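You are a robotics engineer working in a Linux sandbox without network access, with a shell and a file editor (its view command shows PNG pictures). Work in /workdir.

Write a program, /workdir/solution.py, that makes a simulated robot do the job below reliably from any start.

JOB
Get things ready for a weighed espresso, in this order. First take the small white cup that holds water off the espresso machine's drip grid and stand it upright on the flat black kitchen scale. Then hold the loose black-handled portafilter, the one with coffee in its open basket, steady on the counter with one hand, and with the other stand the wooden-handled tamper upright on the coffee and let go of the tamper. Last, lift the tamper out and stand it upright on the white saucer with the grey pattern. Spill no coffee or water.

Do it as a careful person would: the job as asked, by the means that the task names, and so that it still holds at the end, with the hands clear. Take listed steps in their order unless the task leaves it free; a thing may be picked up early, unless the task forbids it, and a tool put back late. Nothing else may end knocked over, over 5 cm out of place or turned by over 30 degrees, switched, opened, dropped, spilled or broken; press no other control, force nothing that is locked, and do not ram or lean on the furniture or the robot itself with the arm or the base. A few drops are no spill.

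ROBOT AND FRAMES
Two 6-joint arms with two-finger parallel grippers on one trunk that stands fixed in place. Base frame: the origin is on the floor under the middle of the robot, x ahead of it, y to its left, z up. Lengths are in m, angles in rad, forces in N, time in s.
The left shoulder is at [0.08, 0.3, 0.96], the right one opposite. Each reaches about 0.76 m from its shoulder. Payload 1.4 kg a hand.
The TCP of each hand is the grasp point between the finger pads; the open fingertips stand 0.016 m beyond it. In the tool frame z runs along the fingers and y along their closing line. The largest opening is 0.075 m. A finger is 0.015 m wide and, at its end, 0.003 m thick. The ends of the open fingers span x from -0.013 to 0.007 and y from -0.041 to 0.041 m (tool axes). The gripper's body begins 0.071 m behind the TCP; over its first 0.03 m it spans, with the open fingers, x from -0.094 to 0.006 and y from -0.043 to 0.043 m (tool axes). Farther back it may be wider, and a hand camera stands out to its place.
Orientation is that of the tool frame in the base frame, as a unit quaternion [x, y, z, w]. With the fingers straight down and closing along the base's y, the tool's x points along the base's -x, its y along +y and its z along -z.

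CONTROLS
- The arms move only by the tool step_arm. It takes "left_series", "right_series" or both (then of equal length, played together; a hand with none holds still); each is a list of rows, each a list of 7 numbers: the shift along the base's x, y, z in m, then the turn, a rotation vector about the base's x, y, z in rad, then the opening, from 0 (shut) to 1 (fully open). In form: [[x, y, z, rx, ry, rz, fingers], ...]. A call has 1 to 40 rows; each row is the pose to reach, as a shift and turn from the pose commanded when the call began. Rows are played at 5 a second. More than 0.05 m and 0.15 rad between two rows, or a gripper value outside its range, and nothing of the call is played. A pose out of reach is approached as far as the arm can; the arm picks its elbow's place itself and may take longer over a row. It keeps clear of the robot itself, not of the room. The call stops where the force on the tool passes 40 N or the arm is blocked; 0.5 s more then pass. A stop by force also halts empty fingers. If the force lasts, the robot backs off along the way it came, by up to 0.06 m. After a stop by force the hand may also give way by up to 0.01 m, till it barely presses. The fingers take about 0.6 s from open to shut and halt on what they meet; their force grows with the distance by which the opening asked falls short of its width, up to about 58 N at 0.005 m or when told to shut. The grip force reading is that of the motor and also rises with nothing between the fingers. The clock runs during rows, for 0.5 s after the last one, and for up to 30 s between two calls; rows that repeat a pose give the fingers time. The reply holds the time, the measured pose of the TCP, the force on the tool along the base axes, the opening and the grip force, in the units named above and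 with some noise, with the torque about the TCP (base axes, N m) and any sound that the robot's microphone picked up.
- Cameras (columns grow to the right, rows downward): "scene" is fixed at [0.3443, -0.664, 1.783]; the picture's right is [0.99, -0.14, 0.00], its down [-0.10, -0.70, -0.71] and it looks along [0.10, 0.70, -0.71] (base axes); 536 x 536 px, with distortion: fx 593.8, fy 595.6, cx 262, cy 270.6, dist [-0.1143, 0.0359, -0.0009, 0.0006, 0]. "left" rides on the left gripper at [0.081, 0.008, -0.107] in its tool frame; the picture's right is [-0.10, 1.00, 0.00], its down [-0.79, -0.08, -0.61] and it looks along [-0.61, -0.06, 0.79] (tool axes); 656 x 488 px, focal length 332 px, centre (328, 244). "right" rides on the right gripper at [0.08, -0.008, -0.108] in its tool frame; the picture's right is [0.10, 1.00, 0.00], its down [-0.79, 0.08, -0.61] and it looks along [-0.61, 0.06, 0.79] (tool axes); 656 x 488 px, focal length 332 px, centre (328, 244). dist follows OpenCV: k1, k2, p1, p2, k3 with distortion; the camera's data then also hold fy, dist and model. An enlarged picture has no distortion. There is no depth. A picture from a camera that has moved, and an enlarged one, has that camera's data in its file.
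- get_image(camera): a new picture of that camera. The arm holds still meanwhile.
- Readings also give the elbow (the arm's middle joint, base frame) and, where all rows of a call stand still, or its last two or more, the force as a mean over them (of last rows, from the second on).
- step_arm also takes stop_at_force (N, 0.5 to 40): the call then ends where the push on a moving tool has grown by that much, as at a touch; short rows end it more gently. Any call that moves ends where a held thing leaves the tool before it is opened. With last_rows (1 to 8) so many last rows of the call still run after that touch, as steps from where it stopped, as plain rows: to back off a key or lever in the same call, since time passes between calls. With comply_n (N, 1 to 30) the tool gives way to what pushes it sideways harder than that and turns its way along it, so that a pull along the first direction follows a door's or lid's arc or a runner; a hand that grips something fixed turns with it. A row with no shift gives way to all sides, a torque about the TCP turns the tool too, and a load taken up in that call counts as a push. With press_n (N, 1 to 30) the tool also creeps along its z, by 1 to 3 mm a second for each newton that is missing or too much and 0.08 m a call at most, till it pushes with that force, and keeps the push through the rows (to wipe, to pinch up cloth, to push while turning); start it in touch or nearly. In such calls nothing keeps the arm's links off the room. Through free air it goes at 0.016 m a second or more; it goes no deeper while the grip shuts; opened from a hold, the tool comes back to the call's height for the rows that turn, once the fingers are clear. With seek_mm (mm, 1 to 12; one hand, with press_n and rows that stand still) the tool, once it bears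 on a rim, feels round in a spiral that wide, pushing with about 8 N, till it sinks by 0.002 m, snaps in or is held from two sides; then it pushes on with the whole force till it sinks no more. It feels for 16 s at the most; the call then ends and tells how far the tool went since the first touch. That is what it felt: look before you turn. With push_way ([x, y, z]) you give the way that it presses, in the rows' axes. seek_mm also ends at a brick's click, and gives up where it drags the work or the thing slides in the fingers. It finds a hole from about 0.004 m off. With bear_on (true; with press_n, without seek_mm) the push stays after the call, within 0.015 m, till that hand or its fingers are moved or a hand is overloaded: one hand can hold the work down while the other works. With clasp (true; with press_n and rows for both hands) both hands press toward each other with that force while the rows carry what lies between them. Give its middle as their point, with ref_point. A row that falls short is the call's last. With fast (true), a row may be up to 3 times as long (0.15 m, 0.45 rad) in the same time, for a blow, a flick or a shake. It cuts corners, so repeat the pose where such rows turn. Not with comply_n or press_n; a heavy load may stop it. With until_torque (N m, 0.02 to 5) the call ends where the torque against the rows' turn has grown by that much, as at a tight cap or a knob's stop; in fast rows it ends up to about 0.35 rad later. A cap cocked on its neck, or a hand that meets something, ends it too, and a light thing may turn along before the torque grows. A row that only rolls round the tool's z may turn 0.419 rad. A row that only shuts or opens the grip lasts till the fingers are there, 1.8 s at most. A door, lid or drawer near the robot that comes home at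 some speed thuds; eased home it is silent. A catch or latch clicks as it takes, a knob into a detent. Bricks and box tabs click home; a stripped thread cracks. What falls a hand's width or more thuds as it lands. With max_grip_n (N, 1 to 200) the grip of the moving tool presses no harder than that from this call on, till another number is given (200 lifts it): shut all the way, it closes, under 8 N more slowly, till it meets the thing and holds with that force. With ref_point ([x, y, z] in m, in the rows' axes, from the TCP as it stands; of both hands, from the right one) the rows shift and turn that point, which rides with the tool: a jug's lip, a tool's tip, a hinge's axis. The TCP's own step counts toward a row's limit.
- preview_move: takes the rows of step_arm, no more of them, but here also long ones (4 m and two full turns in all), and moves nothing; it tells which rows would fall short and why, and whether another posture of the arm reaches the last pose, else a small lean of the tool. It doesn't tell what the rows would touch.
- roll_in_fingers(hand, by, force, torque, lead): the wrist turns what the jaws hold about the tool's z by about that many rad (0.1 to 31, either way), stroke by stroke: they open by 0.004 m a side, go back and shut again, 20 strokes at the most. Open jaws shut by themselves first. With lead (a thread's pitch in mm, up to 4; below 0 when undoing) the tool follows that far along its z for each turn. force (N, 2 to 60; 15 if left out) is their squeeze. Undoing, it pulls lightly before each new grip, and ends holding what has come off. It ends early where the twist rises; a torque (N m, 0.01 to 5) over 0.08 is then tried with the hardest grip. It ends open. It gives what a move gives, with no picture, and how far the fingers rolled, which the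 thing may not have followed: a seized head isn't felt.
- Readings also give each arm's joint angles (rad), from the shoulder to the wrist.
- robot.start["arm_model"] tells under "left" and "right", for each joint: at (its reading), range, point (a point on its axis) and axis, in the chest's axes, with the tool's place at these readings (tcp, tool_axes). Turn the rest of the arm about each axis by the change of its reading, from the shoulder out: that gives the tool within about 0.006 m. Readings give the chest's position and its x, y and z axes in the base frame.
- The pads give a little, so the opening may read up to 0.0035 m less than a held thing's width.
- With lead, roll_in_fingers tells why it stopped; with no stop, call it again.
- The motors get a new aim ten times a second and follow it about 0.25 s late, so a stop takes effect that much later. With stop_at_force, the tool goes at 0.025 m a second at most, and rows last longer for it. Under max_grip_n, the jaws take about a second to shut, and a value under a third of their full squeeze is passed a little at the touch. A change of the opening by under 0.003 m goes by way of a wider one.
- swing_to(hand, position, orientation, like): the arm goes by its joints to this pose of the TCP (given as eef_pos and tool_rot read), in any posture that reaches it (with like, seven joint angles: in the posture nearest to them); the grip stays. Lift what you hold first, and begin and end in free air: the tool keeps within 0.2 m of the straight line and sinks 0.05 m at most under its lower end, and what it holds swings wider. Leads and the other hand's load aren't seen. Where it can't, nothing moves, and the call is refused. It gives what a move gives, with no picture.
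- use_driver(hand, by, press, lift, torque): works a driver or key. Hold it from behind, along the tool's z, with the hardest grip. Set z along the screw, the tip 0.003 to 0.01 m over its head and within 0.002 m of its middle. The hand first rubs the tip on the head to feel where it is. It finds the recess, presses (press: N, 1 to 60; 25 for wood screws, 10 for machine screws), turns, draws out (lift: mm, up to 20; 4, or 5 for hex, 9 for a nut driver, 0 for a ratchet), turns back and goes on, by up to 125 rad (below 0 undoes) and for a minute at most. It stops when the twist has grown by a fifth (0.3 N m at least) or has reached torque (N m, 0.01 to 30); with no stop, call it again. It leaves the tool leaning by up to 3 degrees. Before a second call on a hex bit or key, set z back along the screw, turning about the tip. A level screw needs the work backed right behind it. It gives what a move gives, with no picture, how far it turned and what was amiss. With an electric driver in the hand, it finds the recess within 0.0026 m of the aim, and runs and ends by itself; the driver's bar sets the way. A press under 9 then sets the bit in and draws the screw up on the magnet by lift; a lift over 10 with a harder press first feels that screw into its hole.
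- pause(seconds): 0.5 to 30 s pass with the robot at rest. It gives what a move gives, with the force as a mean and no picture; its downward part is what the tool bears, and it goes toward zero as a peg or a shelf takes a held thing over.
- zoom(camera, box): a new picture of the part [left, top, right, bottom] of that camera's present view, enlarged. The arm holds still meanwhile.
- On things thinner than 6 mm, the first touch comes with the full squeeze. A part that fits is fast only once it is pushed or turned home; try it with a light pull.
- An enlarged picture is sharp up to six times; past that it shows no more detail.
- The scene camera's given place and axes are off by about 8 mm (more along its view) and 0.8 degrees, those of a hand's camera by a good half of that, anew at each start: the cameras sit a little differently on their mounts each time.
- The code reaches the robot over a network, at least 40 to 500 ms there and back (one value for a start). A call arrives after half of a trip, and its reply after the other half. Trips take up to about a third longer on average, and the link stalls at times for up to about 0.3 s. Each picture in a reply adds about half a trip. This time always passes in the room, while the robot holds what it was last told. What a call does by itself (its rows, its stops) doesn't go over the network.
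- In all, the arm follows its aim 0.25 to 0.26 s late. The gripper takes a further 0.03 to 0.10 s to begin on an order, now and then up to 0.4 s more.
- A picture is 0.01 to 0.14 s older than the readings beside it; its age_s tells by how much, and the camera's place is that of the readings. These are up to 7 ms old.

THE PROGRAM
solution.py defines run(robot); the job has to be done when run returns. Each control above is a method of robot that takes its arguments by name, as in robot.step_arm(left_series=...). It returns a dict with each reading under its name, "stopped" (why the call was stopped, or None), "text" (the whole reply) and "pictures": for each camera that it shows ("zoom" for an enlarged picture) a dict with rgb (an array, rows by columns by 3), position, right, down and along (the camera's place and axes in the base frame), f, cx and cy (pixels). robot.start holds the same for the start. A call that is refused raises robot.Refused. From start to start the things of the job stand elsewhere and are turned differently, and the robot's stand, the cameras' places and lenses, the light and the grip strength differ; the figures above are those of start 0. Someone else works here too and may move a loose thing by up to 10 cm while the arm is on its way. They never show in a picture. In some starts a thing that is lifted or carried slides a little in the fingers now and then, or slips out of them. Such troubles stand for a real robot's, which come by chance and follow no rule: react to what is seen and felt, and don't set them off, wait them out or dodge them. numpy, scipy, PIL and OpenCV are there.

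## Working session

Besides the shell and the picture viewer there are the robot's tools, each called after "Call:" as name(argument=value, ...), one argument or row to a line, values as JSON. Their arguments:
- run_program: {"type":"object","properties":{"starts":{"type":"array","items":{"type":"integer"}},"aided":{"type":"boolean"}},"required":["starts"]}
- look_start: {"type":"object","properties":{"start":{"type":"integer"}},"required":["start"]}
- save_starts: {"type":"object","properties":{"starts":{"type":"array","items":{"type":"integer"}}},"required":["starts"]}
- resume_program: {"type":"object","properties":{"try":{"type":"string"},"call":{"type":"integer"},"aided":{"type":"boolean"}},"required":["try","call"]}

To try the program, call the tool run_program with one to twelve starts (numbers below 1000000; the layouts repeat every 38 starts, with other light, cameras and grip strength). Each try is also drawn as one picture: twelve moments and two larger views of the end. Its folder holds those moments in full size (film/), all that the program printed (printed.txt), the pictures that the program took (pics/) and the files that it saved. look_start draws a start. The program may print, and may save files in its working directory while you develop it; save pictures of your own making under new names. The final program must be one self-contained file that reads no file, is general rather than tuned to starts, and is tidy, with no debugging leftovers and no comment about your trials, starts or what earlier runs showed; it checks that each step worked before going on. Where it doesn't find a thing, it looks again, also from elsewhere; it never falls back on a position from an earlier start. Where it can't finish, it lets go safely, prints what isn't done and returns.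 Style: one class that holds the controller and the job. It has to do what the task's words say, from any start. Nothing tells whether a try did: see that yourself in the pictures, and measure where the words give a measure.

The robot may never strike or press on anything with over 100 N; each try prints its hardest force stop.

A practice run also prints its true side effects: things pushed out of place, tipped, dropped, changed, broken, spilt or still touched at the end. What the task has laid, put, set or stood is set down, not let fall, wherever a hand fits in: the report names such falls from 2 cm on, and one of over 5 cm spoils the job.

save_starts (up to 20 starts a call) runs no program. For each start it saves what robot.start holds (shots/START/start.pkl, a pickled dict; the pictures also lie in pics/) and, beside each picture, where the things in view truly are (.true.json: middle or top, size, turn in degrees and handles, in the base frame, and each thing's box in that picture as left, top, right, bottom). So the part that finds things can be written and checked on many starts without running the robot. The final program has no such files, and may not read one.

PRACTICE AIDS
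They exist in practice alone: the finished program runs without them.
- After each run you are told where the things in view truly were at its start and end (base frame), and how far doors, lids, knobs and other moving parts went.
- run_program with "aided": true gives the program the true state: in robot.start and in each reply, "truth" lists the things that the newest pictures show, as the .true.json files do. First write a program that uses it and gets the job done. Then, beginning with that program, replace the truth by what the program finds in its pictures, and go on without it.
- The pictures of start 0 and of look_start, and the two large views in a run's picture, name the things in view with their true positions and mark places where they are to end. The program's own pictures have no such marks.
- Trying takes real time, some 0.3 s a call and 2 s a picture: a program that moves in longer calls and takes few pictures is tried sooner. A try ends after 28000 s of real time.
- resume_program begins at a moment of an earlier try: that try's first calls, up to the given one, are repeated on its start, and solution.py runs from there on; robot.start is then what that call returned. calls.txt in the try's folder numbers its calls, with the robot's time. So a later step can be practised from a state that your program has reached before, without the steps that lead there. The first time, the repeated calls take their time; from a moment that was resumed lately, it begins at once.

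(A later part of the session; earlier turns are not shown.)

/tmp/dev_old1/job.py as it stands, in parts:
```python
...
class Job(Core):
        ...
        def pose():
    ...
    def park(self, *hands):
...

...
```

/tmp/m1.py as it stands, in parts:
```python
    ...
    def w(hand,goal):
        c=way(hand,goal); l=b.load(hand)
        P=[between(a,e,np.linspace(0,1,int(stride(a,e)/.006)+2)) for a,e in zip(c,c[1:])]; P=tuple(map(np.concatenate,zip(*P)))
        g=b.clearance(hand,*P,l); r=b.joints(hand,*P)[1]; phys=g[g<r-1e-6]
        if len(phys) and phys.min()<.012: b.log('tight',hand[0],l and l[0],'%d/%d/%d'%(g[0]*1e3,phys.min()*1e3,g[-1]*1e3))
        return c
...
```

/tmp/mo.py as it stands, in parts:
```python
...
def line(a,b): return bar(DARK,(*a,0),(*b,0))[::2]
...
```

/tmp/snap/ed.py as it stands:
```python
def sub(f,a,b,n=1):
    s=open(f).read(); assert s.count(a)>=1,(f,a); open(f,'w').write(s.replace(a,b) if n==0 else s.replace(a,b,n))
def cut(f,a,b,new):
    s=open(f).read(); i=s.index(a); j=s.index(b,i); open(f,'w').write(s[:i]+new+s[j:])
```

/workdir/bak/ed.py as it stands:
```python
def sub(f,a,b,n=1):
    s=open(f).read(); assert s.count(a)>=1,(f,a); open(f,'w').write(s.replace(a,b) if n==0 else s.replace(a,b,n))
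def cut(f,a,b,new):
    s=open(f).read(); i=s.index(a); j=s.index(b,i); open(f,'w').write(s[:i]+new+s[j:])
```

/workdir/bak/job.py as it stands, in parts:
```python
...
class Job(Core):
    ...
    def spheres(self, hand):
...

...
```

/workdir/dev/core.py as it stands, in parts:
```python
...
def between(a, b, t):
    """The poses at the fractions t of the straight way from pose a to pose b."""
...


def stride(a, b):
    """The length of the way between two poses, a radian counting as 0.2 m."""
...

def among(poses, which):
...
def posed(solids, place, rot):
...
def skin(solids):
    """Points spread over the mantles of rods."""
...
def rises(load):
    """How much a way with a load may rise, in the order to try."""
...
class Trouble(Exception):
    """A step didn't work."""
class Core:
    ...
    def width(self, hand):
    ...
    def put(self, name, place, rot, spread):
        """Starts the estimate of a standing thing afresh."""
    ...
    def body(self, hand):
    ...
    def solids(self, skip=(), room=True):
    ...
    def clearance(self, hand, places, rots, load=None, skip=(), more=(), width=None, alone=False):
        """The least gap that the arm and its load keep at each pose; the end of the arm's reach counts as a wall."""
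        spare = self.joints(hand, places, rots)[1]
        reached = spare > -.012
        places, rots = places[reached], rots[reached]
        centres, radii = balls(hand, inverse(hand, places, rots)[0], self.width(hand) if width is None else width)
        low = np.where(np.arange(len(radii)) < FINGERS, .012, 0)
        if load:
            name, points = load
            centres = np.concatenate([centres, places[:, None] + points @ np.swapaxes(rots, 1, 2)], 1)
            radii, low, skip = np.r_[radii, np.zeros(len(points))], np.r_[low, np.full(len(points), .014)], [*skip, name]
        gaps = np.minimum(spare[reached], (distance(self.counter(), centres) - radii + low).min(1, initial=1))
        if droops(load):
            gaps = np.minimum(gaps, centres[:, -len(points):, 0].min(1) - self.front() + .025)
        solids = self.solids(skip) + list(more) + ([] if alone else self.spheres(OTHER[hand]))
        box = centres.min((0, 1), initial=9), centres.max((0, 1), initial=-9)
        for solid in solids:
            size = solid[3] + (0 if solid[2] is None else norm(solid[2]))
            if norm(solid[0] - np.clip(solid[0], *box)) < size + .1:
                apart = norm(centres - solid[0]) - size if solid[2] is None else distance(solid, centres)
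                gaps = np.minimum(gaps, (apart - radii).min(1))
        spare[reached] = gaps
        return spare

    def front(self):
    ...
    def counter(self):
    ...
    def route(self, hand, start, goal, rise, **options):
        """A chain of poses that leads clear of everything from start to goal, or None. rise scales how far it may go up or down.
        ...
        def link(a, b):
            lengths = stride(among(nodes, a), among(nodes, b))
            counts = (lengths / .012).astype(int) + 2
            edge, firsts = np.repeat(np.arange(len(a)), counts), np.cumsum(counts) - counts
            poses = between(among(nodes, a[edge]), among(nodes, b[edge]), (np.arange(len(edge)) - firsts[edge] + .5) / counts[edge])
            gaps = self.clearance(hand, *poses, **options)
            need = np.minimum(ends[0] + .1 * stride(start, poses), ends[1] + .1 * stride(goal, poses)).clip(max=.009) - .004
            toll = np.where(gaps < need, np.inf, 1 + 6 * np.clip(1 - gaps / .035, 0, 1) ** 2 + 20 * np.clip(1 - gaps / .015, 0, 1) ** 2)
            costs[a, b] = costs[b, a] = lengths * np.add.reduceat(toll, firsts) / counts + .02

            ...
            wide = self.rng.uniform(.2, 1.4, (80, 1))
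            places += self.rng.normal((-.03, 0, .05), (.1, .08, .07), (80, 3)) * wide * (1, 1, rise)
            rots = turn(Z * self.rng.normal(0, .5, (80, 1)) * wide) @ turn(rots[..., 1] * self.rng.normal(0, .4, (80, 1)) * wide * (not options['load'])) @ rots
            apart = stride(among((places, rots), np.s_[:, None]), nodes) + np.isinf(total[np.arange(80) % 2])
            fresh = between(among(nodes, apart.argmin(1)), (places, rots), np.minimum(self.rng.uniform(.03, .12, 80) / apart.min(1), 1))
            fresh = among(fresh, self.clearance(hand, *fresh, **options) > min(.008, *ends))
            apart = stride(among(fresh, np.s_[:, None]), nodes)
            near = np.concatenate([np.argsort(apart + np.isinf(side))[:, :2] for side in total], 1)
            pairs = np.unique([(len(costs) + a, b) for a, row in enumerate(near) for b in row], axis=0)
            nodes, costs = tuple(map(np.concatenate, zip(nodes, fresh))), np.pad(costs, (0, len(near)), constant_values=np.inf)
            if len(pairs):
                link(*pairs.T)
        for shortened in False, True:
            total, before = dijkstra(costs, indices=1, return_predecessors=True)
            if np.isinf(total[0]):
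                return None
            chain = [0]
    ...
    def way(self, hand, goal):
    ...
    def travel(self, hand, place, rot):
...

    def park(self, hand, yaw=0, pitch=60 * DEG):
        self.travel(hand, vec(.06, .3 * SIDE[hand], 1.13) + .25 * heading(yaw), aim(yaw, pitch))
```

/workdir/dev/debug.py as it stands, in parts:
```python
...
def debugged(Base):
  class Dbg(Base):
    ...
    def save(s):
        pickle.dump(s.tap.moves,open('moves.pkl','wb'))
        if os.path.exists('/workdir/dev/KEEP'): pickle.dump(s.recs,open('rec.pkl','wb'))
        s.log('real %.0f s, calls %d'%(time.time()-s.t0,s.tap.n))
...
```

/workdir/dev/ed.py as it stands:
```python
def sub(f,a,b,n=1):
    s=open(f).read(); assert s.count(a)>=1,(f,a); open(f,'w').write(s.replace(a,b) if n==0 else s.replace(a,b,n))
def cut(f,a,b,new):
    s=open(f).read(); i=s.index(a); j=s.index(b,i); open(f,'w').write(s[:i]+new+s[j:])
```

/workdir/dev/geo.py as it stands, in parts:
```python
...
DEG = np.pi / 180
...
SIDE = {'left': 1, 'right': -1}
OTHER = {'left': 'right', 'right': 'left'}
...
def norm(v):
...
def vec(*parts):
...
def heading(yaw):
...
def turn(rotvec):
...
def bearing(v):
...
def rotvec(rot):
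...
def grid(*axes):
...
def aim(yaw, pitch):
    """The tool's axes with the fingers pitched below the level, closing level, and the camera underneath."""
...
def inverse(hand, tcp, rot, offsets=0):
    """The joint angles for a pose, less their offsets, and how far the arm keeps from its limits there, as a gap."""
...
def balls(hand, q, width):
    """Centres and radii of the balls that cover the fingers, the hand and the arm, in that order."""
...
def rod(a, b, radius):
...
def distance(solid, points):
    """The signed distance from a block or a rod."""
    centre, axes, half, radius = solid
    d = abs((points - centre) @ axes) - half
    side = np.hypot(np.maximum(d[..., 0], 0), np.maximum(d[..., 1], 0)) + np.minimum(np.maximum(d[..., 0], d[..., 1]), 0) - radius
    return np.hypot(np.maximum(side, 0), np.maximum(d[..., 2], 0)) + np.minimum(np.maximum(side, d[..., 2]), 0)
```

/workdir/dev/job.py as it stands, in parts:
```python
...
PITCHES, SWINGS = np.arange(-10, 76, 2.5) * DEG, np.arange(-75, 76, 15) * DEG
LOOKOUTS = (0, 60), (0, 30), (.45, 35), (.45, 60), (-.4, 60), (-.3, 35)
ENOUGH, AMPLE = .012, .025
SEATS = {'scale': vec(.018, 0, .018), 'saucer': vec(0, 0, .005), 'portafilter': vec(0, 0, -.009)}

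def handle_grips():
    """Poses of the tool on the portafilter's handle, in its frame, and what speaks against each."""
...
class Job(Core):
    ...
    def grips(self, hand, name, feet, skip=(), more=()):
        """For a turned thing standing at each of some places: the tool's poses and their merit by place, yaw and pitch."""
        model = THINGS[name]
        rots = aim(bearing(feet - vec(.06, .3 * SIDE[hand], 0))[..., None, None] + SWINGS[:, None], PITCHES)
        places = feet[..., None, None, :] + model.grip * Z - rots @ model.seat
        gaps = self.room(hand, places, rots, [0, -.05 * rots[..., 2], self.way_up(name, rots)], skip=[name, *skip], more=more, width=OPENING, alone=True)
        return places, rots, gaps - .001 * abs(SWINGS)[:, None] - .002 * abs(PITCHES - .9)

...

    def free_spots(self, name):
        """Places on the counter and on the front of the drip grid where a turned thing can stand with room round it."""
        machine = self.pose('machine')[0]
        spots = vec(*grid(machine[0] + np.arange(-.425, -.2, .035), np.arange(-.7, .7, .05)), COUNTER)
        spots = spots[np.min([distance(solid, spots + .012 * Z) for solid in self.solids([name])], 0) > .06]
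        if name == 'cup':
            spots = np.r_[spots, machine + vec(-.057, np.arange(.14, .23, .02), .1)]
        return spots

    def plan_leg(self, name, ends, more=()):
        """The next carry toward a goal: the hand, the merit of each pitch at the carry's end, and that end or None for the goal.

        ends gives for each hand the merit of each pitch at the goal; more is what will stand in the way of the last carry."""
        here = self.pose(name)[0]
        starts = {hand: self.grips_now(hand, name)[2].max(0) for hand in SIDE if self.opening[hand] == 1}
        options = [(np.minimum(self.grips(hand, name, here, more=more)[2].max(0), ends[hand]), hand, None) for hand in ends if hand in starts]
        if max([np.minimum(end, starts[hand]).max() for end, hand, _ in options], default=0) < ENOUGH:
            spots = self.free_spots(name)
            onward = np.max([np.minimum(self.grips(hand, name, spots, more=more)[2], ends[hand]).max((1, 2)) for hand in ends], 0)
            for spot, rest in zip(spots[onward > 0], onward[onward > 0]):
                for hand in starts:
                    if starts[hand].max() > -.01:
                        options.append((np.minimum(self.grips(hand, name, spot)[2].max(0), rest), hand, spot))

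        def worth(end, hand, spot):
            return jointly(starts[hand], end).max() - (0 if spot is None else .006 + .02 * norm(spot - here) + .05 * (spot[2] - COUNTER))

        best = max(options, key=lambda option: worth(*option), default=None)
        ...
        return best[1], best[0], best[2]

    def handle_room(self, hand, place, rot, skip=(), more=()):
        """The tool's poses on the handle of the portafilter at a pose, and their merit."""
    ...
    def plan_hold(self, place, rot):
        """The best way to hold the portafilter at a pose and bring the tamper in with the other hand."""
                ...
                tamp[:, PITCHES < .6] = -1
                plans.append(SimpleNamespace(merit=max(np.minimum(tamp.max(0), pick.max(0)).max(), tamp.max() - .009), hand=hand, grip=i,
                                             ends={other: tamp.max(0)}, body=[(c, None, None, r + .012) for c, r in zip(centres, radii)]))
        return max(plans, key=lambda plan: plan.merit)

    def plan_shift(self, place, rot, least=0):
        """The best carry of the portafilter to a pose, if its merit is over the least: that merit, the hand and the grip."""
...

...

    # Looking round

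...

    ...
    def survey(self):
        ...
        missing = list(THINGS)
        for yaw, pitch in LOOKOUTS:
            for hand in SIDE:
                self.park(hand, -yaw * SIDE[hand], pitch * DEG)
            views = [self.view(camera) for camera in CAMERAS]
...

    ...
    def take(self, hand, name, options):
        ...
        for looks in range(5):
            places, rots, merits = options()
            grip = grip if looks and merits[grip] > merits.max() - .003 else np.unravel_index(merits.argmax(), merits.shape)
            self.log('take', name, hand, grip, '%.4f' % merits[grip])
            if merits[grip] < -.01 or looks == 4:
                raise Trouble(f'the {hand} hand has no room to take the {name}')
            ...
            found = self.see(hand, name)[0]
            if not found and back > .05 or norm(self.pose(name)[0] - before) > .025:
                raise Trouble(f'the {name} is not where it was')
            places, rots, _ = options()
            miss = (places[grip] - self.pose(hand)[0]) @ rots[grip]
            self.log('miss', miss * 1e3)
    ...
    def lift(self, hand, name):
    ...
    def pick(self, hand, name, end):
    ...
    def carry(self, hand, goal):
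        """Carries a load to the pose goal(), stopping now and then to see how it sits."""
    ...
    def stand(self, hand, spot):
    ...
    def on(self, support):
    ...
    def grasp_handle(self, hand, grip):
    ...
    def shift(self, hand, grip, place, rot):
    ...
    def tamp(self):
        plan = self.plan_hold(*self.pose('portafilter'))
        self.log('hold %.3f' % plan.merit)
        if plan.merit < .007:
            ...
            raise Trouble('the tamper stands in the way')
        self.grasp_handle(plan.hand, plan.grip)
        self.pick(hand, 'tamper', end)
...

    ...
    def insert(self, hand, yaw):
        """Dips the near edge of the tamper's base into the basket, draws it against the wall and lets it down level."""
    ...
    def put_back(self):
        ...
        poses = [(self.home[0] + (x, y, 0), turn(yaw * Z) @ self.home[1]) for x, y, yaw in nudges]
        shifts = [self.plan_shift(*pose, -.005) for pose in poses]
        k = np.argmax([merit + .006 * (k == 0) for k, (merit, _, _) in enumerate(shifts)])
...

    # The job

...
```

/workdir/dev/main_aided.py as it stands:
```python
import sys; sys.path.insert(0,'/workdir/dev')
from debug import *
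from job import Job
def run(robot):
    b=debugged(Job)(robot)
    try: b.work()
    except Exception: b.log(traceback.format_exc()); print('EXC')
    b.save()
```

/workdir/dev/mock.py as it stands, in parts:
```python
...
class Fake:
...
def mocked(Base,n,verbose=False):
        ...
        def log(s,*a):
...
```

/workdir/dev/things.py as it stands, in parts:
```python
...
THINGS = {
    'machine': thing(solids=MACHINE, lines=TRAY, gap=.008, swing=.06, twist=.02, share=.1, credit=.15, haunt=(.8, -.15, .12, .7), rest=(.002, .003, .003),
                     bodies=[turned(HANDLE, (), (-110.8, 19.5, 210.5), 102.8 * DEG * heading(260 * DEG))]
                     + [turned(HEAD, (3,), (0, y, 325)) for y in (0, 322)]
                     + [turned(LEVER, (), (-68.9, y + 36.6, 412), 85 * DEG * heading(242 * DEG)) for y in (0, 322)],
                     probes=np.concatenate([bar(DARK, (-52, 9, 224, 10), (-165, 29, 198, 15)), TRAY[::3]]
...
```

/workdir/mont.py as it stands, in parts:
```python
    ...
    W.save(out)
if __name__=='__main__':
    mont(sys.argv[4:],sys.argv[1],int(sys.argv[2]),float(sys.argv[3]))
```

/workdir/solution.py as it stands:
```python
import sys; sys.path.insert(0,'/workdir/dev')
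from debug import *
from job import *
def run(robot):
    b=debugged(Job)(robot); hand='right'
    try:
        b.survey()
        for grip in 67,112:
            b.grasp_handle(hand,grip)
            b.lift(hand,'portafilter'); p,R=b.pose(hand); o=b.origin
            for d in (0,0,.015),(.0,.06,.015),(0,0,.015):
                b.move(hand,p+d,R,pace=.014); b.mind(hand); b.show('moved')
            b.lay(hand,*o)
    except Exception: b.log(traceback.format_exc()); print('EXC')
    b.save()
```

```bash
cd /workdir/dev; export OMP_NUM_THREADS=1; tail -n 2 /tmp/a0.txt; cat > /tmp/top.py <<'E'
import sys; sys.path.insert(0,'/workdir/dev')
from mock import *
from job import *
def top(b,title=''):
    S=520; im=np.full((400,660,3),255,np.uint8)
    px=lambda p:(int(330-p[1]*S*.9),int(400-(p[0]-.02)*S*.9))
    def solid(s,col):
        c,a,h,r=s
        if r==0:
            pts=np.array([px(c+a@(h*(i,j,0))) for i,j in((1,1),(1,-1),(-1,-1),(-1,1))]); cv2.polylines(im,[pts],True,col,1)
        else:
            for t in np.linspace(-1,1,7): cv2.circle(im,px(c+a[:,2]*h[2]*t),int(r*S*.9),col,1)
    for s in b.solids(): solid(s,(0,0,0))
    for n,col in(('tamper',(0,120,200)),('portafilter',(200,0,0)),('cup',(0,160,0))):
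        for s in posed(THINGS[n].solids,*b.pose(n)): solid(s,col)
    for h in SIDE:
        for c,r in zip(*b.body(h)): cv2.circle(im,px(c),int(r*S*.9),(200,0,200) if h=='left' else (0,0,220),1)
    cv2.line(im,px((b.front(),1)),px((b.front(),-1)),(128,128,128),1); cv2.putText(im,str(title),(5,20),0,.7,(0,0,0),2)
    return im
if __name__=='__main__':
    ims=[top(mocked(Job,int(n)),n) for n in sys.argv[1:]]
    while len(ims)%2: ims.append(ims[0]*0)
    cv2.imwrite('/tmp/top.png',np.vstack([np.hstack(ims[i:i+2]) for i in range(0,len(ims),2)]))
E
python /tmp/top.py 29 36 16 1 0 12
```

```text
34 OK 49s 85 calls 775 rows
    cup left [0.393 0.35  0.905] 0.0178 p7 | cup left 0.0191 p40 | hold 0.024 | hold 0.024 right 480 | tamper left 0.0236 p35 | tamper left [0.463 0.    0.905] 0.0244 p40 | tamper right 0.0244 p55 | tight r tamper 11/11/13
```

View /tmp/top.png

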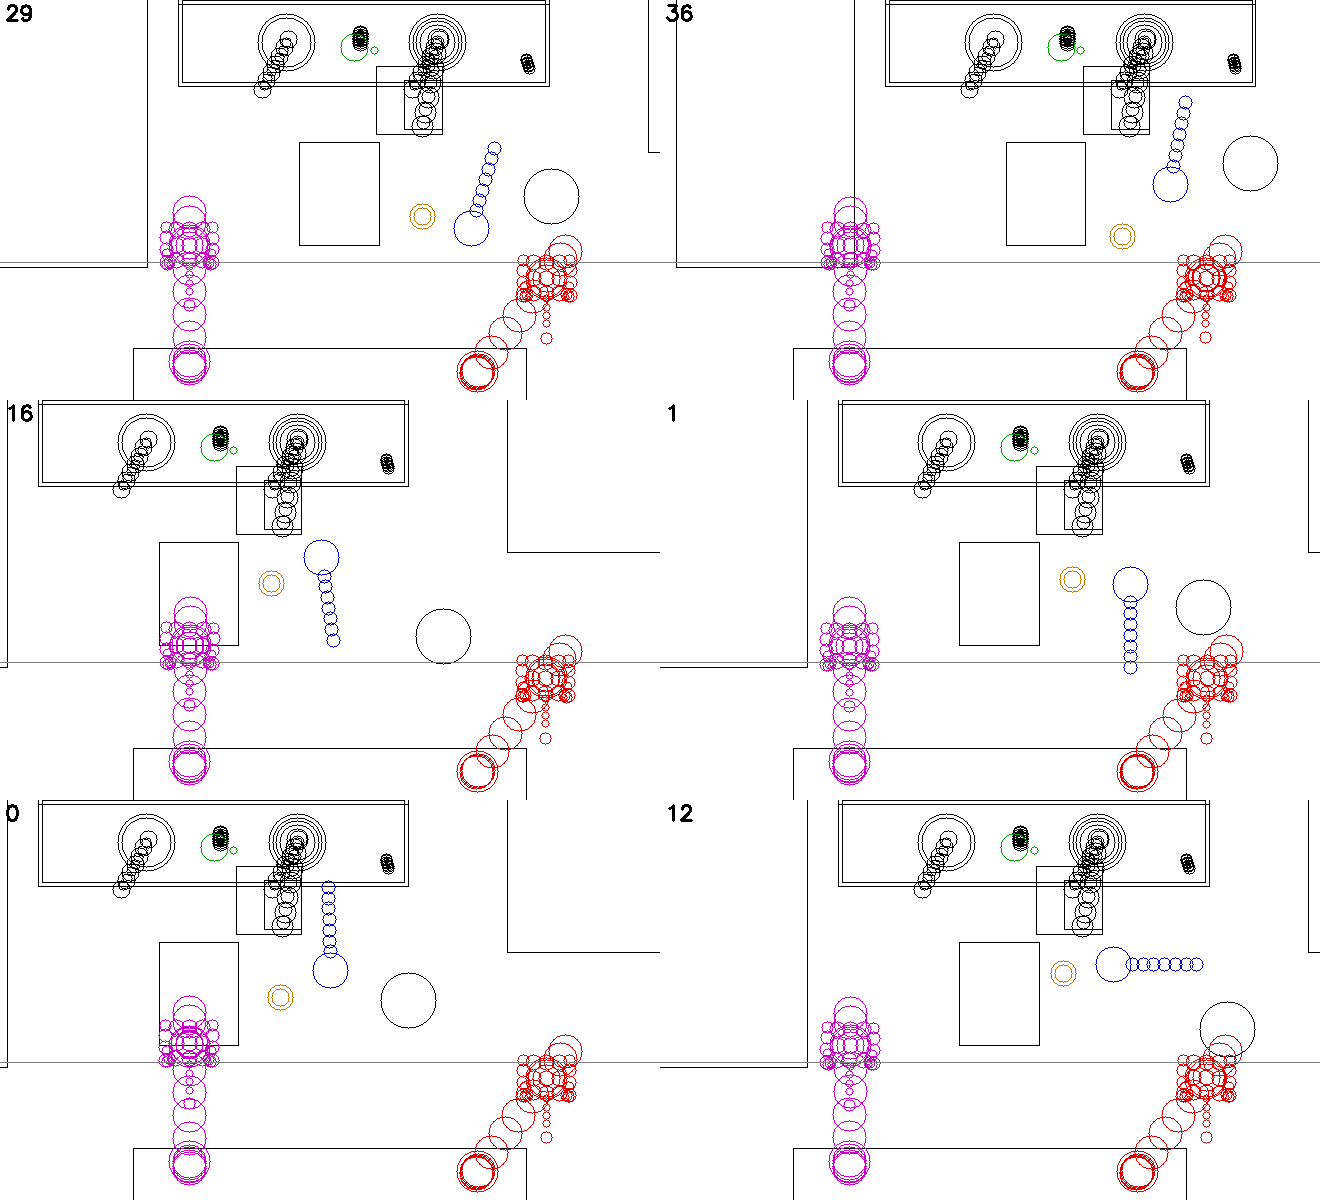

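```bash
cd /workdir/dev; export OMP_NUM_THREADS=1; tail -n 2 /tmp/a0.txt; pkill -f m1.py; cat > /tmp/t.py <<'E'
import sys; sys.path.insert(0,'/workdir/dev')
from mock import *
from job import *
n=int(sys.argv[1]); b=mocked(Job,n); b.put('cup',b.on('scale'),turn(-2.5*Z),.002)
for h in SIDE: b.park(h)
place,rot=b.pose('portafilter'); print(place,bearing(rot[:,0])/DEG,b.pose('tamper')[0],b.pose('saucer')[0])
x, y, yaw = grid(np.arange(.38, .53, .07), np.arange(-.4, .25, .04), np.array([-150, -120, -90, -65, 65, 90, 120, 150, 180]) * DEG)
places, rots = vec(x, y, place[2]), turn(yaw[:, None] * Z)
points = places[:, None] + skin(THINGS['portafilter'].solids) @ np.swapaxes(rots, 1, 2)
free = np.min([distance(solid, points).min(1) for solid in b.solids(['portafilter'])], 0) > .025
free2 = np.min([distance(solid, points).min(1) for solid in b.solids(['portafilter','tamper'])], 0) > .025
free2 &= points[..., 0].min(1) > b.front() + .015
for k in np.where(free2)[0]:
    p=b.plan_hold(places[k],rots[k])
    if p.merit<0.003: continue
    m=np.minimum(b.handle_room('right',place,rot)[2],b.handle_room('right',places[k],rots[k],['tamper'])[2]).max()
    print('%.2f %.2f %4d'%(x[k],y[k],yaw[k]/DEG),'free' if free[k] else 'tamp','hold %.3f %s'%(p.merit,p.hand),'grip %.3f'%m,flush=True)
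E
(timeout 560 python /tmp/t.py 29 > /tmp/o29 2>&1) & (timeout 560 python /tmp/t.py 36 > /tmp/o36 2>&1); wait; paste /tmp/o29 /tmp/o36 | awk 'NR==1 || /grip 0/' | head -70
```

```text
34 OK 49s 85 calls 775 rows
    cup left [0.393 0.35  0.905] 0.0178 p7 | cup left 0.0191 p40 | hold 0.024 | hold 0.024 right 480 | tamper left 0.0236 p35 | tamper left [0.463 0.    0.905] 0.0244 p40 | tamper right 0.0244 p55 | tight r tamper 11/11/13
[ 0.386 -0.303  0.973] -15.999999999999993 [ 0.413 -0.198  0.905] [ 0.454 -0.474  0.905]	[ 0.48  -0.386  0.973] -9.999999999999996 [ 0.37  -0.283  0.905] [ 0.525 -0.556  0.905]
0.38 -0.36   90 tamp hold 0.009 left grip 0.025	0.38 0.04   65 free hold 0.022 left grip 0.019
0.38 -0.32   90 tamp hold 0.010 left grip 0.025	0.38 0.04   90 free hold 0.025 left grip 0.019
0.38 -0.20  -90 tamp hold 0.015 right grip 0.025	0.38 0.08   65 free hold 0.016 left grip 0.009
0.38 -0.20  -65 tamp hold 0.013 right grip 0.025	0.38 0.08   90 free hold 0.024 left grip 0.009
0.38 0.16   90 free hold 0.024 left grip 0.007	0.38 0.20  -90 free hold 0.015 right grip -0.106
0.45 -0.32  119 tamp hold 0.015 left grip 0.016	0.38 0.20  -65 free hold 0.013 right grip -0.034
0.45 0.16   65 free hold 0.019 left grip -0.077	0.45 0.04   65 free hold 0.022 left grip 0.009
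0.45 0.16   90 free hold 0.020 left grip -0.011	0.45 0.04   90 free hold 0.025 left grip 0.007
0.45 0.16  119 free hold 0.022 left grip 0.003	0.45 0.04  119 free hold 0.024 left grip 0.007
0.52 -0.28  150 tamp hold 0.010 left grip -0.019	0.45 0.08   65 free hold 0.016 left grip 0.007
0.52 -0.24  150 tamp hold 0.015 left grip -0.014	0.45 0.08   90 free hold 0.024 left grip 0.007
0.52 -0.24  180 tamp hold 0.008 left grip -0.059	0.45 0.08  119 free hold 0.021 left grip 0.007
0.52 0.24  180 free hold 0.008 right grip -0.054	0.52 0.04   65 free hold 0.018 left grip 0.005
	0.52 0.04   90 free hold 0.025 left grip 0.005
	0.52 0.04  119 free hold 0.024 left grip 0.005
	0.52 0.08   90 free hold 0.017 left grip 0.005
	0.52 0.08  119 free hold 0.019 left grip 0.005
```

```bash
cd /workdir/dev; export OMP_NUM_THREADS=1; python - <<'E'
from ed import *
cut('core.py','            need = np.minimum(ends[0]','            costs[a, b] =','''            due = np.minimum(ends[0] + .1 * stride(start, poses), ends[1] + .1 * stride(goal, poses)).clip(max=.015)
            toll = 1 + 6 * np.clip(1 - gaps / .035, 0, 1) ** 2 + (np.maximum(due - gaps, 0) / .002) ** 2
            toll[gaps < np.minimum(due, .009) - .004] = np.inf
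''')
sub('core.py','for a, row in enumerate(near) for b in row], axis=0)','for a, row in enumerate(near) for b in row if apart[a, b] < .25], axis=0)')
sub('core.py','''    def park(self, hand, yaw=0, pitch=60 * DEG):
        self.travel(hand, vec(.06, .3 * SIDE[hand], 1.13) + .25 * heading(yaw), aim(yaw, pitch))''','''    def park(self, hand, outward=.5, pitch=60 * DEG):
        yaw = outward * SIDE[hand]
        self.travel(hand, vec(.06, .3 * SIDE[hand], 1.13) + .25 * heading(yaw), aim(yaw, pitch))''')
sub('job.py',"LOOKOUTS = (0, 60), (0, 30), (.45, 35), (.45, 60), (-.4, 60), (-.3, 35)","LOOKOUTS = (0, 60), (0, 30), (-.45, 35), (-.45, 60), (.4, 60), (.3, 35)")
sub('job.py',"""        for yaw, pitch in LOOKOUTS:
            for hand in SIDE:
                self.park(hand, -yaw * SIDE[hand], pitch * DEG)""","""        for outward, pitch in LOOKOUTS:
            for hand in SIDE:
                self.park(hand, outward, pitch * DEG)""")
sub('job.py',"""        return places, rots, gaps - .001 * abs(SWINGS)""","""        for solid in more:
            gaps = np.minimum(gaps, apart(solid, feet + .012 * Z)[..., None, None] - .03)
        return places, rots, gaps - .001 * abs(SWINGS)""")
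cut('job.py','    def plan_shift(','    # Looking round','''    def shifts(self, place, rot, skip=()):
        """The best few grips for carrying the portafilter to a pose: their merit, the hand, the grip and the tool's poses at both ends."""
        options, far, up = [], handle_grips()[0][:, 0], THINGS['portafilter'].lift[1] * Z
        points = place + skin(THINGS['portafilter'].solids) @ rot.T
        space = min(distance(solid, points).min() for solid in self.solids(['portafilter', *skip])) + .004
        for hand in SIDE:
            (starts, frames, first), (ends, rots, last) = (self.handle_room(hand, *pose, skip) for pose in (self.pose('portafilter'), (place, rot)))
            merits = np.minimum(first, last).clip(max=space)
            merits += np.interp(far, (.06, .07, .12), (.006, 0, -.005)) * (merits > 0)
            options += [(merits[i], hand, i, (starts[i] + up, frames[i]), (ends[i] + up, rots[i])) for i in np.argsort(-merits)[:2]]
        return sorted(options, key=lambda option: -option[0])

    def sweep(self, option, skip=()):
        """The solids that the portafilter passes through in such a carry, or None if it has no clear way."""
        _, hand, grip, start, end = option
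        place, rot = among(handle_grips(), grip)
        solids = posed(THINGS['portafilter'].solids, -place @ rot, rot.T)
        load = 'portafilter', skin(solids)
        chain = self.route(hand, start, end, rises(load)[-1], load=load, width=.022, alone=True, skip=skip)
        return chain and [solid for a, b in zip(chain, chain[1:]) for pose in zip(*between(a, b, np.linspace(0, 1, 4))) for solid in posed(solids, *pose)]

    def plan_turn(self, skip=()):
        """A plan for holding the portafilter elsewhere, with the carry that brings it there, or None. The things in skip may be moved first."""
        place, rot = self.pose('portafilter')
        x, y, yaw = grid(np.arange(.38, .53, .035), np.arange(-.2, .21, .04), np.array([-150, -120, -90, -65, 65, 90, 120, 150, 180]) * DEG)
        places, rots = vec(x, y, place[2]), turn(yaw[:, None] * Z)
        points = places[:, None] + skin(THINGS['portafilter'].solids) @ np.swapaxes(rots, 1, 2)
        free = np.min([distance(solid, points).min(1) for solid in self.solids(['portafilter', *skip])], 0) > .025
        free &= points[..., 0].min(1) > self.front() + .015
        costs = .02 * norm(places - place) + .002 * norm(rotvec(rots @ rot.T))
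        best, worth, tries = None, -1, 0
        for k in np.argsort(costs):
            least = max(.008, worth + costs[k])
            if not free[k] or tries > 12 or least > AMPLE - .004:
                continue
            options = [option for option in self.shifts(places[k], rots[k], skip) if option[0] + .004 > least]
            plan = options and self.plan_hold(places[k], rots[k])
            for option in options if plan and plan.merit > least else []:
                swept, tries = self.sweep(option, skip), tries + 1
                if swept:
                    best, worth = plan, min(option[0] + .004, plan.merit) - costs[k]
                    plan.shift, plan.body = (*option[1:3], places[k], rots[k]), plan.body + (swept if skip else [])
                    self.log('turn', skip, *option[1:3], places[k], '%d' % (yaw[k] / DEG), 'shift %.3f hold %.3f' % (option[0], plan.merit), tries)
                    break
        return best

''')
sub('job.py',"hand=hand, grip=i,\n","hand=hand, grip=i, shift=None,\n")
cut('job.py',"        plan = self.plan_hold(*self.pose('portafilter'))\n        self.log('hold","        self.grasp_handle(plan.hand","""        for _ in range(6):
            plan = self.plan_hold(*self.pose('portafilter'))
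            self.log('hold %.3f' % plan.merit)
            if plan.merit < (.003 if self.home else .007):
                plan = self.plan_turn() or self.plan_turn(['tamper']) or plan
            if plan.merit < 0:
                raise Trouble('both hands have no room at the portafilter')
            self.log('hold %.3f' % plan.merit, plan.hand, plan.grip)
            if plan.shift and not plan.blocked:
                self.shift(*plan.shift)
                continue
            hand, end, spot = self.plan_leg('tamper', plan.ends, plan.body)
            if spot is None:
                break
            self.park(OTHER[hand])
            self.pick(hand, 'tamper', end)
            self.stand(hand, spot)
        if plan.shift or spot is not None:
            raise Trouble('the tamper stands in the way')
""")
sub('job.py',"plan.shift, plan.body = (*option[1:3], places[k], rots[k]), plan.body + (swept if skip else [])","plan.shift, plan.blocked, plan.body = (*option[1:3], places[k], rots[k]), bool(skip), plan.body + swept")
cut('job.py',"        shifts = [self.plan_shift(*pose, -.005)","    # The job","""        options = [(option[0] + .006 * (k == 0), option, pose) for k, pose in enumerate(poses) for option in self.shifts(*pose) if option[0] > -.005]
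        for _, option, pose in sorted(options, key=lambda option: -option[0])[:8]:
            if self.sweep(option):
                self.log('back', option[:3], pose[0] - self.home[0])
                return self.shift(*option[1:3], *pose)
        raise Trouble('no hand can put the portafilter back')

""")
sub('job.py',"apart(solid, feet + .012 * Z)","distance(solid, feet + .012 * Z)")
sub('geo.py','''    """The signed distance from a block or a rod."""
    centre, axes, half, radius = solid
''','''    """The signed distance from a block, a rod or a ball."""
    centre, axes, half, radius = solid
    if half is None:
        return norm(points - centre) - radius
''')
sub('core.py','''                apart = norm(centres - solid[0]) - size if solid[2] is None else distance(solid, centres)
                gaps = np.minimum(gaps, (apart - radii).min(1))''','''                gaps = np.minimum(gaps, (distance(solid, centres) - radii).min(1))''')
E
cp *.py /tmp/snap/; (timeout 560 python /tmp/m1.py 29 16 1 0 > /tmp/a0.txt 2>&1) & (timeout 560 python /tmp/m1.py 36 4 26 17 > /tmp/a1.txt 2>&1); wait; cat /tmp/a0.txt /tmp/a1.txt
```

```text
29 FAIL 111s 31 calls 308 rows
    cup right [0.393 0.15  0.905] 0.0075 p0 | cup right 0.0189 p40 | hold -0.117 | TROUBLE both hands have no room at the pf | hold -0.117 | TROUBLE both hands have no room at the pf | hold -0.117 | TROUBLE both hands have no room at the pf | hold -0.117 | TROUBLE both hands have no room at the pf
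36 FAIL 306s 32 calls 348 rows
    cup right [0.393 0.05  0.905] 0.0161 p7 | cup left 0.0191 p32 | hold -0.443 | TROUBLE both hands have no room at the pf | hold -0.443 | TROUBLE both hands have no room at the pf | hold -0.443 | TROUBLE both hands have no room at the pf | hold -0.443 | TROUBLE both hands have no room at the pf
4 FAIL 238s 31 calls 288 rows
    cup left [0.393 0.35  0.905] 0.0178 p7 | cup left 0.0191 p40 | hold -0.027 | TROUBLE both hands have no room at the pf | tight l 12/10/25 | hold -0.027 | TROUBLE both hands have no room at the pf | hold -0.027 | TROUBLE both hands have no room at the pf | hold -0.027 | TROUBLE both hands have no room at the pf
```

```bash
cd /workdir/dev; export OMP_NUM_THREADS=1; python - <<'E'
from ed import *
sub('job.py',"""        for solid in more:
            gaps = np.minimum(gaps, distance(solid, feet + .012 * Z)[..., None, None] - .03)
""","")
sub('job.py',"def free_spots(self, name):","def free_spots(self, name, more=()):")
sub('job.py',"for solid in self.solids([name])], 0) > .06]","for solid in [*self.solids([name]), *more]], 0) > .06]")
sub('job.py',"""            spots = self.free_spots(name)
            onward""","""            spots = self.free_spots(name, more)
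            onward""")
sub('job.py',"def plan_leg(self, name, ends, more=()):","def plan_leg(self, name, ends, more=(), aside=False):")
sub('job.py',"more is what will stand in the way of the last carry.","more is what will stand in the way of the last carry.\n        With aside, the thing first has to leave its place.")
sub('job.py',"for hand in ends if hand in starts]","for hand in ends if hand in starts and not aside]")
sub('job.py',"self.plan_leg('tamper', plan.ends, plan.body)","self.plan_leg('tamper', plan.ends, plan.body, bool(plan.shift))")
E
cp *.py /tmp/snap/; (timeout 560 python /tmp/m1.py 29 16 1 0 > /tmp/a0.txt 2>&1) & (timeout 560 python /tmp/m1.py 36 4 26 17 > /tmp/a1.txt 2>&1); wait; cat /tmp/a0.txt /tmp/a1.txt
```

```text
29 OK 49s 132 calls 1246 rows
    cup right [0.393 0.15  0.905] 0.0075 p0 | cup right 0.0189 p40 | hold -0.117 | turn ['tamper'] right 133 [ 0.38  -0.2    0.973] -65 shift 0.025 hold 0.013 1 | turn ['tamper'] right 135 [ 0.38  -0.2    0.973] -90 shift 0.025 hold 0.015 2 | hold 0.015 right 361 | tamper left [0.428 0.15  0.905] 0.0236 p42 | hold -0.117 | turn () right 133 [ 0.38  -0.2    0.973] -65 shift 0.025 hold 0.022 1 | hold 0.022 right 165 | hold 0.022 | hold 0.022 right 165 | tamper left 0.0224 p37 | tamper left [0.393 0.15  0.905] 0.0242 p37 | tamper right 0.0250 p52 | back (np.float64(0.024779810134483313), 'right', np.int64(133)) [0. 0. 0.]
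16 OK 21s 71 calls 665 rows
    cup left [0.393 0.1   0.905] 0.0170 p7 | cup left 0.0191 p37 | hold 0.023 | hold 0.023 right 478 | tamper left 0.0235 p35 | tamper left 0.0245 p37
1 OK 23s 72 calls 707 rows
    cup right [0.393 0.15  0.905] 0.0075 p0 | cup right 0.0189 p40 | hold 0.008 | hold 0.008 left 194 | tamper right 0.0078 p52 | tight r tamper 44/9/31 | tamper right 0.0246 p55
0 OK 24s 101 calls 1011 rows
    cup left [0.393 0.45  0.905] 0.0170 p7 | cup left 0.0191 p37 | hold -1.000 | turn () right 76 [0.52  0.    0.973] -65 shift 0.011 hold 0.017 1 | hold 0.017 right 273 | tight r pf -2/-2/22 | hold 0.018 | hold 0.018 right 168 | tamper left 0.0178 p45 | tamper left 0.0242 p42 | back (np.float64(0.008056752280903605), 'right', np.int64(76)) [0. 0. 0.] | tight r pf 17/-1/-1 | tight r pf 13/-1/-1
36 FAIL 202s 32 calls 348 rows
    cup right [0.393 0.05  0.905] 0.0161 p7 | cup left 0.0191 p32 | hold -0.443 | TROUBLE both hands have no room at the pf | hold -0.443 | TROUBLE both hands have no room at the pf | hold -0.443 | TROUBLE both hands have no room at the pf | hold -0.443 | TROUBLE both hands have no room at the pf
4 OK 18s 71 calls 692 rows
    cup left [0.393 0.35  0.905] 0.0178 p7 | cup left 0.0191 p40 | hold 0.023 | hold 0.023 right 260 | tamper left 0.0234 p40 | tight l 12/10/25 | tamper left 0.0234 p27 | tight l tamper 9/9/13
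26 OK 20s 70 calls 661 rows
    cup left [0.393 0.45  0.905] 0.0170 p7 | cup left 0.0191 p37 | hold 0.024 | hold 0.024 right 478 | tamper left 0.0234 p35 | tamper left 0.0224 p25
17 OK 30s 106 calls 1040 rows
    cup right [ 0.393 -0.15   0.905] 0.0170 p7 | cup right 0.0191 p37 | hold -1.000 | turn () right 49 [ 0.38  -0.16   0.973] 65 shift 0.018 hold 0.025 2 | hold 0.025 left 145 | tight r pf 52/7/22 | tight r pf 3/3/22 | hold 0.025 | hold 0.025 left 145 | tamper right 0.0250 p52 | tamper right 0.0241 p25 | tight r tamper 15/10/13 | back (np.float64(0.017764130372150237), 'right', np.int64(49)) [0. 0. 0.] | tight r pf 19/7/22 | tight r pf 15/11/22
```

```bash
cd /workdir/dev; export OMP_NUM_THREADS=1; cat >> mock.py <<'E'
def nearest(b,hand,place,rot,load):
    c,r=balls(hand,inverse(hand,place,rot)[0],b.width(hand)); kind=['finger']*FINGERS+['hand']*len(HAND_BALLS)+['arm']*(len(r)-FINGERS-len(HAND_BALLS))
    low=np.where(np.arange(len(r))<FINGERS,.012,0)
    if load: c=np.r_[c,place+load[1]@rot.T]; r=np.r_[r,np.zeros(len(load[1]))]; kind+=['load']*len(load[1]); low=np.r_[low,np.full(len(load[1]),.014)]
    S=[(n+str(i),s) for n in THINGS if not(load and n==load[0]) and n!='machine' for i,s in enumerate(posed(THINGS[n].solids,*b.pose(n)))]+[('room%d'%i,s) for i,s in enumerate(posed(ROOM,*b.pose('machine')))]+[('other',s) for s in b.spheres(OTHER[hand])]+[('trunk',s) for s in b.solids(list(THINGS))[:2]]
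    o=[((distance(s,c)-r).min(),n,kind[(distance(s,c)-r).argmin()]) for n,s in S]; g=distance(b.counter(),c)-r+low; o.append((g.min(),'counter',kind[g.argmin()]))
    return '%s-%s'%min(o)[1:]
E
sed -i "s|'%d/%d/%d'%(g\[0\]\*1e3,phys.min()\*1e3,g\[-1\]\*1e3))|'%d/%d/%d'%(g[0]*1e3,phys.min()*1e3,g[-1]*1e3),nearest(b,hand,*among(P,np.where(g<r-1e-6,g,1).argmin()),l))|" /tmp/m1.py; cp *.py /tmp/snap/
cat > /tmp/t.py <<'E'
import sys; sys.path.insert(0,'/workdir/dev')
from mock import *
from job import *
n=int(sys.argv[1]); b=mocked(Job,n,True); b.put('cup',b.on('scale'),turn(-2.5*Z),.002)
for h in SIDE: b.park(h)
sw=b.sweep
def s(o,skip=()):
    t=time.time(); r=sw(o,skip); l='portafilter',(skin(THINGS['portafilter'].solids)-handle_grips()[0][o[2]])@handle_grips()[1][o[2]]
    print('sweep',o[:3],handle_grips()[0][o[2]],o[3][0],o[4][0],np.round(inverse(o[1],*o[3])[0]/DEG),np.round(inverse(o[1],*o[4])[0]/DEG),b.clearance(o[1],*map(np.array,zip(o[3],o[4])),load=l,width=.022,alone=True,skip=skip),bool(r),'%.1f'%(time.time()-t)); return r
b.sweep=s
b.plan_turn()
E
(timeout 560 python /tmp/m1.py 17 4 1 > /tmp/a0.txt 2>&1) & python /tmp/t.py 36; wait; cat /tmp/a0.txt
```

```text
sweep (np.float64(0.0067962139556379374), 'right', np.int64(107)) [ 0.0716  0.0001 -0.0311] [ 0.5505 -0.3983  0.9529] [0.5151 0.1049 0.9529] [ -5.  27.  85.  31. 106. -12.] [ 44.  53.  41.  45.  89. -32.] [0.023 0.023] False 0.6
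sweep (np.float64(0.004461912263518354), 'right', np.int64(85)) [ 0.0716  0.0003 -0.0311] [ 0.5505 -0.3982  0.9529] [0.515  0.105  0.9529] [  0.  27.  90.  22. 121. -24.] [ 48.  44.  65.  23. 102. -45.] [0.0131 0.023 ] False 0.7
sweep (np.float64(0.009212809228361037), 'right', np.int64(129)) [ 0.0716  0.     -0.031 ] [ 0.5505 -0.3984  0.953 ] [0.4803 0.1049 0.953 ] [-12.  27.  83.  33.  89.  -1.] [ 41.  55.  35.  55.  76. -19.] [0.023  0.0116] False 0.7
sweep (np.float64(0.006796213955637757), 'right', np.int64(107)) [ 0.0716  0.0001 -0.0311] [ 0.5505 -0.3983  0.9529] [0.4801 0.1049 0.9529] [ -5.  27.  85.  31. 106. -12.] [ 46.  44.  57.  38.  91. -30.] [0.023 0.023] False 0.6
sweep (np.float64(0.004461912263518316), 'right', np.int64(85)) [ 0.0716  0.0003 -0.0311] [ 0.5505 -0.3982  0.9529] [0.55   0.105  0.9529] [  0.  27.  90.  22. 121. -24.] [ 45.  51.  52.  28. 100. -47.] [0.0131 0.023 ] False 0.6
sweep (np.float64(0.009212809228361037), 'right', np.int64(129)) [ 0.0716  0.     -0.031 ] [ 0.5505 -0.3984  0.953 ] [0.4453 0.1049 0.953 ] [-12.  27.  83.  33.  89.  -1.] [ 44.  44.  55.  46.  77. -17.] [0.023 0.023] False 0.6
sweep (np.float64(0.006796213955637951), 'right', np.int64(151)) [ 0.0716 -0.0001 -0.0311] [ 0.5505 -0.3986  0.9529] [0.4454 0.1048 0.9529] [-18.  27.  84.  32.  72.   9.] [39. 52. 41. 56. 62. -7.] [0.023 0.023] False 0.6
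sweep (np.float64(0.018607236057376218), 'right', np.int64(131)) [ 0.0718  0.     -0.0305] [ 0.5508 -0.3985  0.9535] [0.4104 0.1051 0.9535] [-11.  37.  63.  53.  89.  -1.] [ 48.  50.  41.  63.  82. -15.] [0.023 0.023] False 0.6
sweep (np.float64(0.009212809228361037), 'right', np.int64(129)) [ 0.0716  0.     -0.031 ] [ 0.5505 -0.3984  0.953 ] [0.4103 0.1049 0.953 ] [-12.  27.  83.  33.  89.  -1.] [ 47.  37.  67.  40.  79. -15.] [0.023 0.023] False 0.7
sweep (np.float64(0.0044619122635182916), 'right', np.int64(85)) [ 0.0716  0.0003 -0.0311] [ 0.5505 -0.3982  0.9529] [0.515  0.145  0.9529] [  0.  27.  90.  22. 121. -24.] [ 51.  54.  47.  31. 104. -43.] [0.0131 0.023 ] False 0.7
sweep (np.float64(0.006796213955637854), 'right', np.int64(107)) [ 0.0716  0.0001 -0.0311] [ 0.5505 -0.3983  0.9529] [0.4801 0.1449 0.9529] [ -5.  27.  85.  31. 106. -12.] [ 49.  56.  36.  47.  93. -28.] [0.023  0.0148] False 0.7
sweep (np.float64(0.004461912263518354), 'right', np.int64(85)) [ 0.0716  0.0003 -0.0311] [ 0.5505 -0.3982  0.9529] [0.48   0.145  0.9529] [  0.  27.  90.  22. 121. -24.] [ 54.  47.  60.  26. 106. -41.] [0.0131 0.023 ] False 0.7
sweep (np.float64(0.0067962139556379374), 'right', np.int64(107)) [ 0.0716  0.0001 -0.0311] [ 0.5505 -0.3983  0.9529] [0.4849 0.1116 0.9529] [ -5.  27.  85.  31. 106. -12.] [ 42.  47.  51.  44.  72. -53.] [0.023 0.023] False 0.7
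sweep (np.float64(0.004461912263518354), 'right', np.int64(85)) [ 0.0716  0.0003 -0.0311] [ 0.5505 -0.3982  0.9529] [0.4847 0.1116 0.9529] [  0.  27.  90.  22. 121. -24.] [ 45.  35.  79.  17.  81. -63.] [0.0131 0.023 ] False 0.7
17 OK 28s 106 calls 1040 rows
    cup right [ 0.393 -0.15   0.905] 0.0170 p7 | cup right 0.0191 p37 | hold -1.000 | turn () right 49 [ 0.38  -0.16   0.973] 65 shift 0.018 hold 0.025 2 | hold 0.025 left 145 | tight r pf 52/7/22 cup0-load | tight r pf 3/3/22 cup0-load | hold 0.025 | hold 0.025 left 145 | tamper right 0.0250 p52 | tamper right 0.0241 p25 | tight r tamper 15/10/13 pf0-load | back (np.float64(0.017764130372150237), 'right', np.int64(49)) [0. 0. 0.] | tight r pf 19/7/22 scale0-load | tight r pf 15/11/22 scale0-load
4 OK 18s 71 calls 692 rows
    cup left [0.393 0.35  0.905] 0.0178 p7 | cup left 0.0191 p40 | hold 0.023 | hold 0.023 right 260 | tamper left 0.0234 p40 | tight l 12/10/25 cup1-finger | tamper left 0.0234 p27 | tight l tamper 9/9/13 saucer0-load
1 OK 21s 72 calls 707 rows
    cup right [0.393 0.15  0.905] 0.0075 p0 | cup right 0.0189 p40 | hold 0.008 | hold 0.008 left 194 | tamper right 0.0078 p52 | tight r tamper 44/9/31 pf0-load | tamper right 0.0246 p55
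```

```bash
cd /workdir/dev; export OMP_NUM_THREADS=1; python - <<'E'
from ed import *
sub('core.py',"(np.maximum(due - gaps, 0) / .002) ** 2","(np.maximum(due - gaps, 0) / .001) ** 2")
sub('job.py',"""            if not found and back > .05 or norm(self.pose(name)[0] - before) > .025:
                raise Trouble(f'the {name} is not where it was')
            places, rots, _ = options()
""","""            places, rots, merits = options()
            if not found and back > .05 or norm(self.pose(name)[0] - before) > .025 or merits[grip] < -.014:
                raise Trouble(f'the {name} is not where it was')
""")
E
cp *.py /tmp/snap/; (timeout 560 python /tmp/m1.py 17 33 0 > /tmp/a0.txt 2>&1) & (timeout 560 python /tmp/m1.py 1 20 29 > /tmp/a1.txt 2>&1); wait; cat /tmp/a0.txt /tmp/a1.txt | cut -c1-600; cat main_aided.py > ../solution.py; sed -i "s|'/workdir/dev'|'/workdir/run_a'|" ../solution.py; mkdir -p ../run_a; cp *.py ../run_a/
```

```text
17 OK 33s 106 calls 1056 rows
    cup right [ 0.393 -0.15   0.905] 0.0170 p7 | cup right 0.0191 p37 | hold -1.000 | turn () right 49 [ 0.38  -0.16   0.973] 65 shift 0.018 hold 0.025 2 | hold 0.025 left 145 | tight r pf 52/7/22 cup0-load | tight r pf 3/3/22 cup0-load | hold 0.025 | hold 0.025 left 145 | tamper right 0.0250 p52 | tamper right 0.0241 p25 | tight r tamper 15/10/13 pf0-load | back (np.float64(0.017764130372150196), 'right', np.int64(49)) [0. 0. 0.]
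33 OK 54s 116 calls 1214 rows
    cup left [ 0.443 -0.15   0.905] -0.0040 p-7 | cup left 0.0191 p37 | hold -1.000 | turn () right 129 [ 0.485 -0.08   0.973] 65 shift 0.009 hold 0.013 1 | hold 0.013 left 121 | hold 0.013 | hold 0.013 left 121 | tamper left [0.408 0.    0.905] 0.0223 p52 | tight r 13/8/25 pf0-finger | hold 0.022 | hold 0.022 left 121 | tamper right 0.0223 p42 | tamper right 0.0242 p52 | back (np.float64(0.009212809228361207), 'right', np.int64(129)) [0. 0. 0.] | tight r 13/10/25 pf0-finger
0 OK 26s 101 calls 1011 rows
    cup left [0.393 0.45  0.905] 0.0170 p7 | cup left 0.0191 p37 | hold -1.000 | turn () right 76 [0.52  0.    0.973] -65 shift 0.011 hold 0.017 1 | hold 0.017 right 273 | tight r pf -2/-2/22 room0-load | hold 0.018 | hold 0.018 right 168 | tamper left 0.0178 p45 | tamper left 0.0242 p42 | back (np.float64(0.008056752280903605), 'right', np.int64(76)) [0. 0. 0.] | tight r pf 17/-1/-1 room0-load | tight r pf 13/-1/-1 room0-load
1 OK 25s 72 calls 709 rows
    cup right [0.393 0.15  0.905] 0.0075 p0 | cup right 0.0189 p40 | hold 0.008 | hold 0.008 left 194 | tamper right 0.0078 p52 | tamper right 0.0246 p55
20 OK 22s 72 calls 684 rows
    cup left [0.393 0.    0.905] 0.0178 p5 | cup left 0.0191 p37 | hold 0.024 | hold 0.024 left 480 | tamper right 0.0135 p50 | tight r 25/9/24 other-hand | tamper right 0.0247 p52 | tight r tamper 11/11/13 saucer0-load
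29 OK 59s 132 calls 1246 rows
    cup right [0.393 0.15  0.905] 0.0075 p0 | cup right 0.0189 p40 | hold -0.117 | turn ['tamper'] right 133 [ 0.38  -0.2    0.973] -65 shift 0.025 hold 0.013 1 | turn ['tamper'] right 135 [ 0.38  -0.2    0.973] -90 shift 0.025 hold 0.015 2 | hold 0.015 right 361 | tamper left [0.428 0.15  0.905] 0.0236 p42 | hold -0.117 | turn () right 133 [ 0.38  -0.2    0.973] -65 shift 0.025 hold 0.022 1 | hold 0.022 right 165 | hold 0.022 | hold 0.022 right 165 | tamper left 0.0224 p37 | tamper left [0.393 0.15  0.905] 0.0242 p37 | tamper right 0.0250 p52 | back (np.float64(0.024779810134483313), 'right',
```

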